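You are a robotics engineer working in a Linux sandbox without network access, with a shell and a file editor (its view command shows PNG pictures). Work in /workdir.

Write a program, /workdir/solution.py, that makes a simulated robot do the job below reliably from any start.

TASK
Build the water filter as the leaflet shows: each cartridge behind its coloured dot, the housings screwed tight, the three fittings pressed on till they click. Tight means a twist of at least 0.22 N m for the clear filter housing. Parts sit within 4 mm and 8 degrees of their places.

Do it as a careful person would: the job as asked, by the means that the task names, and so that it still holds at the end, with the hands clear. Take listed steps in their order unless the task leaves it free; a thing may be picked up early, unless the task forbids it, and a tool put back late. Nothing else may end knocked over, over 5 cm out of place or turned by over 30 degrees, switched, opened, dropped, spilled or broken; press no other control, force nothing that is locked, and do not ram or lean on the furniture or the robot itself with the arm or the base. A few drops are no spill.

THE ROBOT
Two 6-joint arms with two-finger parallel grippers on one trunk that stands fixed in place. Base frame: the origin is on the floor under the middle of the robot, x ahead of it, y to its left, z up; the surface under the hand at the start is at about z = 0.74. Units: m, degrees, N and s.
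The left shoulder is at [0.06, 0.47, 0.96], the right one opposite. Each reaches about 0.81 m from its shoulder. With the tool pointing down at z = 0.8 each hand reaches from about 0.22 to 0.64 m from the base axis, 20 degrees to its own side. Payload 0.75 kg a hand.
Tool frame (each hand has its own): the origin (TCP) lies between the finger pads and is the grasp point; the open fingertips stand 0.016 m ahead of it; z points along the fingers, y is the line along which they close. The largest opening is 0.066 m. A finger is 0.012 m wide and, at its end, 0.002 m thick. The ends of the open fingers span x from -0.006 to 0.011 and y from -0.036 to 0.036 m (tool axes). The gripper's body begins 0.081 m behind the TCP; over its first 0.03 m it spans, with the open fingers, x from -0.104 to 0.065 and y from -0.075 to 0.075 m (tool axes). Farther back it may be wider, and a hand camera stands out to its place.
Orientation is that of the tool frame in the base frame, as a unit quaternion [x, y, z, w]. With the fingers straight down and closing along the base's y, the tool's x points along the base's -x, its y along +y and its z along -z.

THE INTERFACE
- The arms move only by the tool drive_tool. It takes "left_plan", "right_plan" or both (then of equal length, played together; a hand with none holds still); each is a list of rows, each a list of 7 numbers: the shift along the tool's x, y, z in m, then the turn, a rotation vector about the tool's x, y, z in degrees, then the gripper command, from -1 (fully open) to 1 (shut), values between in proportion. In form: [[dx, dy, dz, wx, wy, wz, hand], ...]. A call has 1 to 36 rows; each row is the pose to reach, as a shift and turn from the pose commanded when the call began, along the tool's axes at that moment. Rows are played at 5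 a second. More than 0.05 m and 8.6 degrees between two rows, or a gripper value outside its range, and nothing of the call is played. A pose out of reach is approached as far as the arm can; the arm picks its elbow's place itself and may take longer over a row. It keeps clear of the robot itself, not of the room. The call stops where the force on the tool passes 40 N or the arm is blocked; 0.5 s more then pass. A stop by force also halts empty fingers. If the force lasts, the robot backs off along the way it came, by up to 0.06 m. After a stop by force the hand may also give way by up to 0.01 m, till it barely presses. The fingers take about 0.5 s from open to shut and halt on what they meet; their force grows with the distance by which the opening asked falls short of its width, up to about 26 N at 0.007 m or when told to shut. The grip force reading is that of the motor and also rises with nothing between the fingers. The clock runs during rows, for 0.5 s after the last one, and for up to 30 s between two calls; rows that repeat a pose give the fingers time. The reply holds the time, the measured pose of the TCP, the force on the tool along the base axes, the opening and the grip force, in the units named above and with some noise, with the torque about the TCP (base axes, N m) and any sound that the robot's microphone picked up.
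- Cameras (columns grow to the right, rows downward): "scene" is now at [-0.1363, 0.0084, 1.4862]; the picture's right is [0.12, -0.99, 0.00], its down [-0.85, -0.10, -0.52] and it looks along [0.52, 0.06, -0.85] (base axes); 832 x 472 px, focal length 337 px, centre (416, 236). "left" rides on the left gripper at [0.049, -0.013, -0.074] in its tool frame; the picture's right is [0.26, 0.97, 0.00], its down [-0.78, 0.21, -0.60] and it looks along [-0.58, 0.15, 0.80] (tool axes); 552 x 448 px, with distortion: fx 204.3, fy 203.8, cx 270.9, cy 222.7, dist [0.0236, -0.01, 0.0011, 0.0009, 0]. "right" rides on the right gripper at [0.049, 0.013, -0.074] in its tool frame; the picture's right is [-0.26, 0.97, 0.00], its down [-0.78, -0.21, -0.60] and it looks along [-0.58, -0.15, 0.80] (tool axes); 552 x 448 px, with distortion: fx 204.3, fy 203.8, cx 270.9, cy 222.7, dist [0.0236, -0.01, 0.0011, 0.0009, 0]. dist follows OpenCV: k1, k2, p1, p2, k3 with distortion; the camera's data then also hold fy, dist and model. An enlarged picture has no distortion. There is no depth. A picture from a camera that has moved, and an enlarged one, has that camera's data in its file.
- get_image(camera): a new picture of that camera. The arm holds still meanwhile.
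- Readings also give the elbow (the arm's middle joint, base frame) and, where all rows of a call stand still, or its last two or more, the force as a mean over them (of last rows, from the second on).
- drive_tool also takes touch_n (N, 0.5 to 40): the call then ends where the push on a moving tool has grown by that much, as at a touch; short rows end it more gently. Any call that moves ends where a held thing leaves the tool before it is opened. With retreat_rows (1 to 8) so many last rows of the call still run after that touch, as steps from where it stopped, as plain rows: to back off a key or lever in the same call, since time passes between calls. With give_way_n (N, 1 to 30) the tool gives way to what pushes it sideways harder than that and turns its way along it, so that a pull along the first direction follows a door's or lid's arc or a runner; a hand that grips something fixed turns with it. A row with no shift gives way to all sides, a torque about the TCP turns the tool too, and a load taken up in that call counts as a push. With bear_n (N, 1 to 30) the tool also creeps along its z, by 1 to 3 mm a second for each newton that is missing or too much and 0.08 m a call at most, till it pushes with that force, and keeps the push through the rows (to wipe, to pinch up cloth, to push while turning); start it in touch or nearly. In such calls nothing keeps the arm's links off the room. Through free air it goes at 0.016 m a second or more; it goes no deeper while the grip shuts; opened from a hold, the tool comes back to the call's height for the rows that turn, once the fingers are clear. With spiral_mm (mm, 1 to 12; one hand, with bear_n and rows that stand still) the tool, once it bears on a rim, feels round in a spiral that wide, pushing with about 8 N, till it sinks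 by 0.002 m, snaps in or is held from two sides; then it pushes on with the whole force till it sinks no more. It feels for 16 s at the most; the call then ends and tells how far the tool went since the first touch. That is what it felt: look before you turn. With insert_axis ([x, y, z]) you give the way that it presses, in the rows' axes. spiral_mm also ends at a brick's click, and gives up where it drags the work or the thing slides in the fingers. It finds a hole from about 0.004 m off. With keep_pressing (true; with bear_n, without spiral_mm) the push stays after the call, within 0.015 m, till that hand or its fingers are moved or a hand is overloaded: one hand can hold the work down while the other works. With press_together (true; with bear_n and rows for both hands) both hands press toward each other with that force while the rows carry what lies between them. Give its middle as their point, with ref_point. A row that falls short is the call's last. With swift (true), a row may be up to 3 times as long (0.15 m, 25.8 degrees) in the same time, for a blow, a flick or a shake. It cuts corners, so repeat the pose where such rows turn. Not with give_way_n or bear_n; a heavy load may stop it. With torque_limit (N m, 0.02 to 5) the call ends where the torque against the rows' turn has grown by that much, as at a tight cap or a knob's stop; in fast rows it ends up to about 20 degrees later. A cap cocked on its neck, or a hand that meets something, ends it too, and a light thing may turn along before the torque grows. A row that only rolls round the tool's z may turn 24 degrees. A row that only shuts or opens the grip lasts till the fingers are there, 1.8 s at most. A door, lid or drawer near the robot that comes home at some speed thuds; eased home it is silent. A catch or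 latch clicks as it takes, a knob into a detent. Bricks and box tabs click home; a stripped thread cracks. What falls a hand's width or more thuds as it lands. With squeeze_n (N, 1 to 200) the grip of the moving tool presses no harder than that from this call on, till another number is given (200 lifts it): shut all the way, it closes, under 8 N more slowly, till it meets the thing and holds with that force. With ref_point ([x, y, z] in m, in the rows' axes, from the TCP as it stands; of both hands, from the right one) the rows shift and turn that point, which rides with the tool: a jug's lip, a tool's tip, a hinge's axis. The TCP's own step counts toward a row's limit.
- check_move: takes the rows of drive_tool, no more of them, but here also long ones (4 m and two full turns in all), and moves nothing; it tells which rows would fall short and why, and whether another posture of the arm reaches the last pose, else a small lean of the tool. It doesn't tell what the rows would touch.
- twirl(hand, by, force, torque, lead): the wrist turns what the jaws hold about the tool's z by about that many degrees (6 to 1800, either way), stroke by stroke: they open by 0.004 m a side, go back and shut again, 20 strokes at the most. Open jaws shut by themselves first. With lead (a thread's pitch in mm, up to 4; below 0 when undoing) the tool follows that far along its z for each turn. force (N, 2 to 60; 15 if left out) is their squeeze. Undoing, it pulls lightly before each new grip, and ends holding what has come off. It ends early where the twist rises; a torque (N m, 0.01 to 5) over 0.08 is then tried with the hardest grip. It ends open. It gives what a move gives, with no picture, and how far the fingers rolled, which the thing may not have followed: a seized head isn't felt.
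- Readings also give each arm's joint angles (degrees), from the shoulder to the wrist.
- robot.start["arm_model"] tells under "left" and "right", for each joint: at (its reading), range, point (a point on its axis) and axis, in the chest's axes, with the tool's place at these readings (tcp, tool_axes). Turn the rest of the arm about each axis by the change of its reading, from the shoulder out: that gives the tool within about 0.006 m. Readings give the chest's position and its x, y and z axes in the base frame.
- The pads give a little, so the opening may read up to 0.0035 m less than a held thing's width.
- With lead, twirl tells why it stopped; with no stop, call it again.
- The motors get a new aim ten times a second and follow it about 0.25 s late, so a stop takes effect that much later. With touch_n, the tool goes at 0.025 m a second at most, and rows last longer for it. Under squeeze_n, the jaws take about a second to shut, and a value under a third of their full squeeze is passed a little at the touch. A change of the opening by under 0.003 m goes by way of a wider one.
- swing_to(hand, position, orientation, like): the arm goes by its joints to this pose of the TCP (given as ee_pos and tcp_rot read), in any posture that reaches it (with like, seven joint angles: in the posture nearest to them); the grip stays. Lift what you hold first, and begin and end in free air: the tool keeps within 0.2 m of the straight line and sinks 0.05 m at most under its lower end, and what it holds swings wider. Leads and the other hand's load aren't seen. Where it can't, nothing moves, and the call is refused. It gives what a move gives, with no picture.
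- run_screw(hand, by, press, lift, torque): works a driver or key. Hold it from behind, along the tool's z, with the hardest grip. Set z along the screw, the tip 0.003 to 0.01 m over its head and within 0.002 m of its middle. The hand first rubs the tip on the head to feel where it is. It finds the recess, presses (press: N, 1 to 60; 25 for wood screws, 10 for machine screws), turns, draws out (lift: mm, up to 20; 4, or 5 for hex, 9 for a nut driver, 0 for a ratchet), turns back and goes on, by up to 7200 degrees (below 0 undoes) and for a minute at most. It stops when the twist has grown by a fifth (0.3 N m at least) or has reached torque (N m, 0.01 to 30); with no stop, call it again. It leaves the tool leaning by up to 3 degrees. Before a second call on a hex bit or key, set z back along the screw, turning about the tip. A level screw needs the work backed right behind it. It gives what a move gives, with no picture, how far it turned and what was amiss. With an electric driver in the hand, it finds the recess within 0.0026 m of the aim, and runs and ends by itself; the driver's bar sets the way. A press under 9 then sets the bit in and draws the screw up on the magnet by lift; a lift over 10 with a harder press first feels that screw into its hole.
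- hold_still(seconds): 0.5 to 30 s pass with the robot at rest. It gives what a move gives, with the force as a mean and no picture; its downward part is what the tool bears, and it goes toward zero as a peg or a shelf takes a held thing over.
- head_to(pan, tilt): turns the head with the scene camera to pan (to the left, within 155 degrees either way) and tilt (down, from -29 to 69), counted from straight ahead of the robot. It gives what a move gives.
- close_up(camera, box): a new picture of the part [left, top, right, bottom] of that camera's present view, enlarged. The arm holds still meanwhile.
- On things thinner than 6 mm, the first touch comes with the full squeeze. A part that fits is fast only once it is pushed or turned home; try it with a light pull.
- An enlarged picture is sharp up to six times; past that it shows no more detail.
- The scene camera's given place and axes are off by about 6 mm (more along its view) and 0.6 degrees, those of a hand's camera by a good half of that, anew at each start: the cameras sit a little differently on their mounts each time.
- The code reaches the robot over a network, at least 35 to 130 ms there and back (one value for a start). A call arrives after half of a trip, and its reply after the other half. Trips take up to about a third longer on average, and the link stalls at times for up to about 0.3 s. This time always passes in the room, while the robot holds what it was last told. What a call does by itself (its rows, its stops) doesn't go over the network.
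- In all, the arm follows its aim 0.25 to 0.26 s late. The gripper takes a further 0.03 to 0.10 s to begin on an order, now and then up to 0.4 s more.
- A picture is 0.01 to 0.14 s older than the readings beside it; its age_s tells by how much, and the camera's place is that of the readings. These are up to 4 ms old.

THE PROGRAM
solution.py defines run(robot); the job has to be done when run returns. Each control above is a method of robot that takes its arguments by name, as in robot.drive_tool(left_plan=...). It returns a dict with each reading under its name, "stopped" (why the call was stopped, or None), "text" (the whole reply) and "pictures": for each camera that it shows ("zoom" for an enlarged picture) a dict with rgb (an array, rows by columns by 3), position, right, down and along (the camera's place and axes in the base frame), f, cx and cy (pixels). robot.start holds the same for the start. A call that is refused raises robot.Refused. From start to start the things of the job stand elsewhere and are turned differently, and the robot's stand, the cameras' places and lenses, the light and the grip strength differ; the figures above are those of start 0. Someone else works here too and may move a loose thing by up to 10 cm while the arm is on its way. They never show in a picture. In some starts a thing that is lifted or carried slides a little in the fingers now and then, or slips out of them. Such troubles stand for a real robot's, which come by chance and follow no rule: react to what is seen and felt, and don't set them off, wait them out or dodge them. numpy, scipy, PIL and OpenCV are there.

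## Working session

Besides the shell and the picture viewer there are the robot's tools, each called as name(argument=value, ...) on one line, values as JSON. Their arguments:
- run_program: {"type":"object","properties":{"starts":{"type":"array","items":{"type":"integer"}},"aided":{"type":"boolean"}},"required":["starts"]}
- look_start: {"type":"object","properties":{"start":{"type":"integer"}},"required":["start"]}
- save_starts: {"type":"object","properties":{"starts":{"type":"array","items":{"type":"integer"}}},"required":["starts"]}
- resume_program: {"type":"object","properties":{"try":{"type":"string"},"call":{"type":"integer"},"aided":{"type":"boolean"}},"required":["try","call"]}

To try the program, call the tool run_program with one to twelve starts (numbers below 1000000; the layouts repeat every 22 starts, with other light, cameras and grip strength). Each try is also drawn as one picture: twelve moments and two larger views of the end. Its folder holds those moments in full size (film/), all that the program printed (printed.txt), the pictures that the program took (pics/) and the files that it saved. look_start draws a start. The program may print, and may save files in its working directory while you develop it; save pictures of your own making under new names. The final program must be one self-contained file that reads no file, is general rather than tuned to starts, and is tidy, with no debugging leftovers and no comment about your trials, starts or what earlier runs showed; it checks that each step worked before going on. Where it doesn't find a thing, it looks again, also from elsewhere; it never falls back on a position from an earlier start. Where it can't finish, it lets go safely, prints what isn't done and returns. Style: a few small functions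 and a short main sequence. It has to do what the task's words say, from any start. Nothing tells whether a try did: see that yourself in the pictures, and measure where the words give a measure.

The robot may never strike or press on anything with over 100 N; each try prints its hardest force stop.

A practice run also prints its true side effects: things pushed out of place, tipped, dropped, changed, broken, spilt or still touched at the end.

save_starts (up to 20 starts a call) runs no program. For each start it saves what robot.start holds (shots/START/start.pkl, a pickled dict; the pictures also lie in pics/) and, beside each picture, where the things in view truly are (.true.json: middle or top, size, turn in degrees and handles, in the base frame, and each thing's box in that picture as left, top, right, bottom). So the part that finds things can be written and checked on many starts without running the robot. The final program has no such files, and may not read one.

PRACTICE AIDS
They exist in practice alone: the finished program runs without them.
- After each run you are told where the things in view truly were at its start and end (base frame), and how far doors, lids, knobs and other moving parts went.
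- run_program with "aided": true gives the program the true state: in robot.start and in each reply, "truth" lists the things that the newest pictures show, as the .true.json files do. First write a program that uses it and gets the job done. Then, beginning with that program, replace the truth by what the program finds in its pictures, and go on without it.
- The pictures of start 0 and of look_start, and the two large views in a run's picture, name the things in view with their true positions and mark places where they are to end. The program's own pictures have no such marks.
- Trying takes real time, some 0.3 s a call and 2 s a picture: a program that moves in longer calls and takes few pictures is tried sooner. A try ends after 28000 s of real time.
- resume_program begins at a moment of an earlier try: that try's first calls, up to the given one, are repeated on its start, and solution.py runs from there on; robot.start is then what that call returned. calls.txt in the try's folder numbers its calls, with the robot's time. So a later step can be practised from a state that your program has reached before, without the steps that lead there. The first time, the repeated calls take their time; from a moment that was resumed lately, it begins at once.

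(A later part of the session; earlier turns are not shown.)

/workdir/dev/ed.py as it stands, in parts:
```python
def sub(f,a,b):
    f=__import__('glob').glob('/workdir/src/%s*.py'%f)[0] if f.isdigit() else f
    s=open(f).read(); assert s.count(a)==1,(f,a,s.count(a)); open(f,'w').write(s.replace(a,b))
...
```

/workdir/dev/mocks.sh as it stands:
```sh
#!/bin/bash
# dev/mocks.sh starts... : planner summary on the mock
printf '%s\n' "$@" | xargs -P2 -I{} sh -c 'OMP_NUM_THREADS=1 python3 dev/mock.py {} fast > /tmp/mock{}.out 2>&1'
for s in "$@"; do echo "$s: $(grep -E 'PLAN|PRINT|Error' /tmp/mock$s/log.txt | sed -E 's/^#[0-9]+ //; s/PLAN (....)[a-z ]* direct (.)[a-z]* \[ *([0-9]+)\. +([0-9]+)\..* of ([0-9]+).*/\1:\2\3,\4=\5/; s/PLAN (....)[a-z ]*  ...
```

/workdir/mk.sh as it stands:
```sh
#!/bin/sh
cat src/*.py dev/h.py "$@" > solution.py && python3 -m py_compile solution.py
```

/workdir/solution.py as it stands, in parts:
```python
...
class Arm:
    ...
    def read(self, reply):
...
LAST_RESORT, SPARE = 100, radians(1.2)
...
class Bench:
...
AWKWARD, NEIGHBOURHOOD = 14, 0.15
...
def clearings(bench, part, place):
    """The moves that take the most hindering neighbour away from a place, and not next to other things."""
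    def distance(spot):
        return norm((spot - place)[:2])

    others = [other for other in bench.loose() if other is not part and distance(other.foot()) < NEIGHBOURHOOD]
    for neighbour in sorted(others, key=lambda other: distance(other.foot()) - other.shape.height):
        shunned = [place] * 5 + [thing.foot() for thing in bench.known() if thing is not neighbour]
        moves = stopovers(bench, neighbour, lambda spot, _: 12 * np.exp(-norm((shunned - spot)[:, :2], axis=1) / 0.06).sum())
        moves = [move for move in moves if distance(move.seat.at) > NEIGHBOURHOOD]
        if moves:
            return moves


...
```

```bash
cd /workdir; ./mk.sh dev/none.py; timeout 500 dev/mocks.sh 0 17; tail -3 /tmp/mock0.out /tmp/mock17.out
```

```text
0: ring:l15,10=4 PRINT done: install the ring ring:l0,220=4 PRINT done: install the ring ring:l35,340=8 PRINT done: install the ring blac:l15,150=2 PRINT done: install the black cartridge whit:l20,40=1 PRINT done: install the white cartridge gree:l50,200=6 PRINT done: install the green cartridge end :l20,170=5 PRINT done: install the end piece end :l5,180=3 PRINT done: install the end piece end :l30,130=7 PRINT done: install the end piece hous:l25,230=2 PRINT done: install the housing PRINT done: screw the housing PLAN housing RELAY  [318.9 -37.3 740. ] yaw 150 right [  0. 270. 150.] [ 504. -244.  740.] pick cost 0.2 of 6.3 hous:l15,150=1 PRINT done: install the housing PRINT done: screw the housing hous:r35,260=3 PRINT done: install the housing PRINT done: screw the housing PLAN elbow RELAY  [512.5 336.1 740. ] yaw 80 left [ 0.  0. 80.] [375.8 157.5 740. ] pick cost 0.2 of 12.7 elbo:l55,180=8 PRINT done: install the elbow knob:r35,150=5 PRINT done: install the knob spou:l40,40=6 PRINT setback: the spout does not sit right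 PLAN spout RELAY  [318.3   2.7 740. ] yaw 180 right [ 40. 300. 180.] [466.8 -24.7 768. ] pick cost 1.4 of 13.5 spou:l40,50=4 PRINT setback: the spout does not sit right PLAN spout RELAY  [318.3   2.7 740. ] yaw 180 right [ 40. 300. 180.] [466.8 -24.7 768. ] pick cost 1.4 of 13.5 spou:l40,50=4 PRINT setback: the spout does not sit right PLAN spout RELAY  [318.3   2.7 740. ] yaw 180 right [ 40. 300. 180.] [466.8 -24.7 768. ] pick cost 1.4 of 13.5 spou:l40,50=4 PRINT setback: the spout does not sit right PLAN spout RELAY  [318.3   2.7 740. ] yaw 180 right [ 40. 300. 180.] [466.8 -24.7 768. ] pick cost 1.4 of 13.5 spou:l40,50=4 PRINT setback: the spout does not sit right PLAN spout RELAY  [318.3   2.7 740. ] yaw 180 right [ 40. 300. 180.] [466.8 -24.7 768. ] pick cost 1.4 of 13.5 PRINT Not done: could not install the spout PRINT Still to be fitted: spout 
17: ring:r35,170=7 PRINT done: install the ring ring:r45,290=13 PRINT done: install the ring ring:r50,10=13 PRINT done: install the ring blac:r50,210=7 PRINT done: install the black cartridge whit:l50,300=6 PRINT done: install the white cartridge PLAN green cartridge RELAY  [407.  11. 740.] yaw 280 left [ 20.  30. 280.] [603. 157. 740.] pick cost 0.7 of 9.0 gree:r20,130=2 PRINT done: install the green cartridge end :r35,210=6 PRINT done: install the end piece end :r50,230=8 PRINT done: install the end piece end :r40,90=7 PRINT done: install the end piece hous:r40,330=5 PRINT done: install the housing PRINT done: screw the housing PLAN housing RELAY  [407. -79. 740.] yaw 110 right [  0. 300. 110.] [ 527. -270.  740.] pick cost 0.3 of 11.0 hous:l55,240=6 PRINT done: install the housing PRINT done: screw the housing hous:r30,280=3 PRINT done: install the housing PRINT done: screw the housing elbo:l40,190=13 PRINT done: install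 the elbow knob:r35,90=4 PRINT done: install the knob spou:r40,60=4 PRINT setback: the spout does not sit right spou:r35,170=7 PRINT setback: the spout does not sit right spou:r35,170=7 PRINT setback: the spout does not sit right spou:r35,170=7 PRINT setback: the spout does not sit right spou:r35,170=7 PRINT setback: the spout does not sit right spou:r35,170=7 PRINT setback: the spout does not sit right spou:r35,170=7 PRINT setback: the spout does not sit right spou:r35,170=7 PRINT setback: the spout does not sit right spou:r35,170=7 PRINT setback: the spout does not sit right spou:r35,170=7 PRINT setback: the spout does not sit right PRINT Not done: could not install the spout PRINT Still to be fitted: spout tail: option used in invalid context -- 3
```

```bash
cd /workdir; cat dev/mock.py | head -120; cat src/35_detect.py
```

```text
# smoke test of solution.py on a kinematic stand-in: python3 dev/mock.py START
import pickle,json,sys,os,copy
G={}; exec(compile(open('/workdir/solution.py').read(),'solution.py','exec'),G); globals().update({k:v for k,v in G.items() if not k.startswith('__')})
st=int(sys.argv[1]); os.makedirs('/tmp/mock%d'%st,exist_ok=True); os.chdir('/tmp/mock%d'%st)
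class Mock:
    class Refused(Exception): pass
    def __init__(s):
        s.start=pickle.load(open(f'/workdir/shots/{st}/start.pkl','rb')); s.things=json.load(open(f'/workdir/shots/{st}/pics/000_scene.true.json'))['things']
        s.r={k:v for k,v in s.start.items()}; s.r['text']=''; s.T={h:frame(s.r[h+'_ee_pos'],Rotation.from_quat(s.r[h+'_tcp_rot']).as_rotvec()) for h in('left','right')}; s.held=0.03
    def out(s):
        for h,T in s.T.items(): s.r[h+'_ee_pos']=T[:3,3].tolist(); s.r[h+'_tcp_rot']=Rotation.from_matrix(T[:3,:3]).as_quat().tolist()
        return dict(s.r)
    def drive_tool(s,**k):
        json.dumps(k)
        for h in s.T:
            rows=k.get(h+'_plan')
            if rows:
                assert len(rows)<=36; P=[np.eye(4)]+[frame(r[:3],np.radians(r[3:6])) for r in rows]
                for a,b in zip(P,P[1:]): d=difference(b,a); assert norm(d[:3])<.05 and norm(d[3:])<.15,d
                s.T[h]=s.T[h]@P[-1]; s.r[h+'_gripper_width']=max((1-rows[-1][6])*.033,s.held)
        return s.out()
    def swing_to(s,hand,position,orientation,like): s.T[hand]=frame(position,Rotation.from_quat(orientation).as_rotvec()); s.r[hand+'_joint angles']=like; return s.out()
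    def close_up(s,camera,box): return {'text':'','pictures':{'zoom':s.start['pictures'][camera]}}
    def __getattr__(s,n): return lambda **k:(json.dumps(k),s.out())[1]
m=Mock()
def fakefit(picture,model,pose,spread):
    linearise(picture,model,pose,spread); f=Fit(pose,np.zeros(6),np.eye(6)*.1,.5,.5); G.get('LAST',{})['f']=f,spread; return f
G['fit']=fakefit; G['draw']=lambda *a:None

_pick=pick
def pick(b,part,g): m.held=part.shape.grip_width-.001; return _pick(b,part,g)
G['pick']=pick
def truth_parts(T):
    for t in T:
        for sh in EASIEST_FIRST+[BASE]:
            if sh.name in t['name']:
                yaw=radians(t['yaw']+{ELBOW:180,BASE:90}.get(sh,0)); off={'elbow':.0077,'spout':.0225}.get(sh.name,0)
                yield sh,frame((t['centre'][0]-off*np.cos(yaw),t['centre'][1]-off*np.sin(yaw),TABLE),UP*yaw)
import glob
f=glob.glob(f'/workdir/runs/018_start{st+22}/truth.pkl'); TP=list(truth_parts(pickle.load(open(f[0],'rb')) if f else m.things))
def fb(b):
    for sh,T in TP:
        t=b.base if sh is BASE else [p for p in b.parts if p.shape is sh and p.anchor is None][0]; t.put(T,deviations(1,1))
    b.origin=b.base.pose()
    for p in b.missing(CAP): p.put(frame(free_spots(b,p)[-1]),deviations(1,1))
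    b.dots=np.eye(3)*9
G['find_base']=fb; G['survey']=lambda *a:None; G['read_base']=lambda *a:True
_bear=Arm.bear
def bear(a,force,*r,**k):
    _bear(a,force,*r,**k); h=G['LAST']['b'].held(a); dz=(G['LAST'].get('z') or TABLE)-h[0].pose()[2,3] if h else -.004
    m.T[a.side]=raised(m.T[a.side],dz); a.read(m.out()); a.command=a.reading; return True
Arm.bear=bear
_insert=insert
def insert(b,p,seat,place): G['LAST']['z']=seat_pose(seat)[2,3]; r=_insert(b,p,seat,place); G['LAST']['z']=None; return r
G['insert']=insert
G['stroke']=lambda arm,axis,angle,pull:(20,True) if G['LAST'].update(k=G['LAST'].get('k',0)+1) or G['LAST']['k']%3==1 else (0.1,True)
if len(sys.argv)>2: Bench.look=lambda *a:True; G['save_state']=lambda b:None
run(m)


# ---------------------------------------------------------------- finding things on the table

def visible_edges(picture, shape, blockers):
    """The shape's edge model for this picture, less what upright cylinders hide."""
    def model(eye, pose):
        edges = shape.edges(eye, np.clip(5 * norm(eye) / picture.focal, 0.0007, 0.003))
        return edges[~hidden_by(apply(pose, edges[:, :3]), picture.pose[:3, 3], blockers)]
    return model


def outline_merits(picture, edges, pose, spots):
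    """How well each edge point shows with the pose shifted to each spot."""
    pixels = picture.project(apply(pose, edges[:, :3]) + (spots - pose[:3, 3])[:, None])
    return picture.agreement(pixels, picture.normals(edges, pose), edges[:, 9].astype(int), 1.5)


def spot_merits(picture, shape, spots, yaw):
    """How well the shape's colour and the outline of its body show at each spot."""
    likeness = picture.likeness(spots[:, None] + apply(frame(rotvec=UP * yaw), shape.skin), shape.colour).mean(1)
    merit, tiles = np.sqrt(likeness), np.round(spots[:, :2] / 0.09) @ (1, 1000)
    for tile in np.unique(tiles[likeness > 0.25]):
        these = (tiles == tile) & (likeness > 0.25)
        middle = frame(spots[these].mean(0), UP * yaw)
        edges = shape.edges(apply(inv(middle), picture.pose[:3, 3]), 0.004)
        body = edges[norm(edges[:, :2], axis=1) < shape.radius + 0.001] if shape.tubes else edges
        merit[these] *= outline_merits(picture, body, middle, spots[these]).mean(1)
    return merit * (likeness > 0.25)


def likely_spots(picture, shape, spots, count, yaws):
    return peaks(spots, np.max([spot_merits(picture, shape, spots, yaw) for yaw in yaws], 0), 0.012, count, 0.1) if len(spots) else []


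def aligned(picture, shape, spot, yaws):
    """The pose near a spot that explains the most edges in the picture."""
    near, merits = spot + np.mgrid[-4:5, -4:5, :1].reshape(3, -1).T * 0.001, []
    for yaw in yaws:
        pose = frame(spot, UP * yaw)
        eye = apply(inv(pose), picture.pose[:3, 3])
        edges = shape.edges(eye, 0.002)
        cells = picture.project(apply(pose, edges[:, :3])) / picture.focal * norm(eye) // 0.003
        distinct = np.unique(cells, axis=0, return_index=True)[1]
        merits.append((outline_merits(picture, edges[distinct], pose, near) - 0.2).sum(1))
    turn, shift = np.unravel_index(np.argmax(merits), np.shape(merits))
    return frame(near[shift], UP * yaws[turn])


def right_way_round(picture, shape, pose):
    """From -1 to 1: whether the part's nearer end shows a dark socket if it is the foot, and none if it is the top."""
    body, (_, _, radius, _, top) = pose @ shape.lie, shape.upright.solids[0]
    from_top = unit(apply(inv(body), picture.pose[:3, 3]) - UP * top / 2)[2]
    middle, face = [picture.colour_at(apply(body, CIRCLE * r + UP * top * (from_top > 0))).sum() + TOE for r in (0.002, 0.72 * radius)]
    return np.tanh(5 * (0.25 - np.log(face / middle))) * np.tanh(3 * from_top) * (shape.upright is not HOUSING)


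def judge(picture, shape, pose, blockers):
    """How sure it is that the shape rests about there, its best pose, and how it ranks among the ways that the part may rest."""
    spread = np.diag(deviations(np.array([2, 2, 1]), np.array([0.7, 0.7, 4])))
    found = refine(picture, visible_edges(picture, shape, blockers), pose, spread, np.zeros(6), (4, 3, 2.5))
    skin = apply(found.pose, shape.skin)
    seen = ~hidden_by(skin, picture.pose[:3, 3], blockers)
    likeness = picture.likeness(skin[None], shape.colour)[0] @ seen / max(seen.sum(), 0.6 * len(skin))
    in_view = found.count / len(visible_edges(picture, shape, [])(apply(inv(pose), picture.pose[:3, 3]), pose))
    sureness = found.quality * np.sqrt(likeness) * min(in_view / 0.75, 1)
    credence = sureness * (1 + 0.25 * right_way_round(picture, shape, found.pose) + 0.1 * (shape is shape.upright))
    return Sighting(sureness, frame((*found.pose[:2, 3], TABLE), UP * yaw_of(found.pose)), shape, credence)


def examine(picture, shape, spot, blockers):
    """Sightings of the shape near a spot: the best if it stands, one for each way that it may point if it has fallen."""
    sectors = np.array_split(shape.yaws(5), 1 if shape.round or shape is shape.upright else 8)
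    return [judge(picture, shape, aligned(picture, shape, spot, yaws), blockers) for yaws in sectors]


def best_sighting(picture, shape, spot, blockers):
    return max(examine(picture, shape, spot, blockers), key=attrgetter("sureness"))
```

```bash
cd /workdir; cat dev/t25.py; cat dev/t21.py; cat dev/ed.py
```

```text
exec(open('dev/s33.py').read())
TR={112:-4,113:-5,115:3,116:2,119:-2,120:0,123:-1,124:0,129:1}
for st in TR:
    H=heads(st); O=[h[0] for h in H[2:] if h[1]<1000]; b=stage(st,O[-1],15); sp=b.parts[-1]; place=sp.anchor.copy(); out=[]
    for n,f,file in H:
        if n<=O[-1]: continue
        pic=Picture(loadpic(file),b.head.pose(),b.head.white); b.head.picture=lambda *a: pic; sp.seated=False; sp.put(place,np.zeros(6),b.base)
        b.look_for(b.head,b.base,2*BASE_SHIFTS[0],BASE_SHIFTS[1]); _put=sp.put; sp.put=lambda *a:None
        check_seat(b,b.head,sp,place); sp.put=_put
        out.append('%d:%.1f%s'%(n,np.degrees(difference(sp.local(),place)[5]),'*'*sp.seated))
    print(st,*out,'truth',TR[st])
exec(open('dev/s33.py').read())
_judge=judge; ims=[]
def judge(p,sh,pose,bl):
    r=_judge(p,sh,pose,bl)
    if r.sureness>.2 or sh is sh.upright and r.sureness>.1:
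        m=visible_edges(p,sh,bl); eye=apply(inv(r.pose),p.pose[:3,3]); share=len(m(eye,r.pose))/len(visible_edges(p,sh,[])(eye,r.pose))
        print('   f%d'%p.focal,say(r),'share %.2f'%share,'like %.2f'%p.likeness(apply(r.pose,sh.skin)[None],sh.colour).mean())
        if p.focal>1000 and r.sureness>.24: ims.append(draw(p,m,r.pose,None,.8))
    return r
for st,num,n in ((118,873,12),(118,924,12),(125,336,5)):
    b=stage(st,num,n); print(st,num,b.head.white)
    if st==118: b.parts[-3].forget()
    if st==125: b.parts[-4].put(frame((.307,.03,TABLE)),deviations(8,0)*UPRIGHT); b.look(b.head,b.parts[-4],b.over()); b.parts[-1].sureness=.5
    survey(b,b.head); print([(p.shape.name,(p.foot()*1000).round()) for p in b.loose()])
Image.fromarray(np.vstack([np.hstack((ims+[0*ims[0]]*2)[k:k+3]) for k in range(0,len(ims),3)])).save('/tmp/a.png')
def sub(f,a,b):
    f=__import__('glob').glob('/workdir/src/%s*.py'%f)[0] if f.isdigit() else f
    s=open(f).read(); assert s.count(a)==1,(f,a,s.count(a)); open(f,'w').write(s.replace(a,b))
def between(f,a,b,new):
    f=__import__('glob').glob('/workdir/src/%s*.py'%f)[0] if f.isdigit() else f
    s=open(f).read(); i=s.index(a); j=s.index(b,i) if b else len(s); open(f,'w').write(s[:i]+new+s[j:])
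```

```bash
cd /workdir; python3 - <<'E'
exec(open('dev/ed.py').read())
sub('80',"moves = [move for move in moves if distance(move.seat.at) > NEIGHBOURHOOD]","moves = [move for move in moves if distance(move.seat.at) > NEIGHBOURHOOD and move.cost < LAST_RESORT]")
E
(timeout 200 python3 dev/t25.py > /tmp/t25.out 2>&1 &) ; timeout 250 python3 dev/t21.py 2>&1 | grep -v '^   f' ; sleep 5; cat /tmp/t25.out; cat src/*.py > solution.py; python3 -m py_compile solution.py && rm -rf snap/src_034 && cp -r src snap/src_034
```

```text
118 873 [214.83 188.92 166.84]
[('knob', array([ 279., -213.,  740.])), ('spout', array([ 323., -416.,  740.]))]
118 924 [214.83 188.92 166.84]
[('knob', array([ 279., -213.,  740.])), ('spout', array([ 323., -416.,  740.]))]
125 336 [157.72 141.   120.97]
[('end piece', array([438., 168., 740.])), ('housing', array([ 536., -247.,  740.])), ('end piece', array([658., 233., 740.])), ('housing', array([ 383., -291.,  740.])), ('end piece', array([ 257., -154.,  740.])), ('housing', array([ 337., -159.,  740.])), ('green cartridge', array([308.,  29., 740.])), ('elbow', array([341., -69., 740.])), ('knob', array([ 293., -304.,  740.])), ('spout', array([387.,  44., 740.]))]
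112 970:-1.9* 971:-3.1* truth -4
113 1061:6.2 1062:6.5 1065:6.7 1096:-2.5* 1097:-3.3* truth -5
115 1155:-6.2 1156:-6.4 1159:-6.4 1194:22.6 1195:22.7 1197:22.8 1222:9.3 1223:9.4 1225:9.5 1254:2.7* 1255:3.7* truth 3
116 1048:2.6* 1049:1.8* truth 2
119 998:-16.9 999:-16.7 1002:-17.0 1034:-10.1 1035:-10.1 1037:-10.1 1062:-0.4* 1063:-0.5* truth -2
120 975:0.9* 976:-0.5* truth 0
123 1040:-0.6* 1041:-0.8* truth -1
124 979:2.8* 980:3.0* truth 0
129 980:2.3* 981:1.7* truth 1
```

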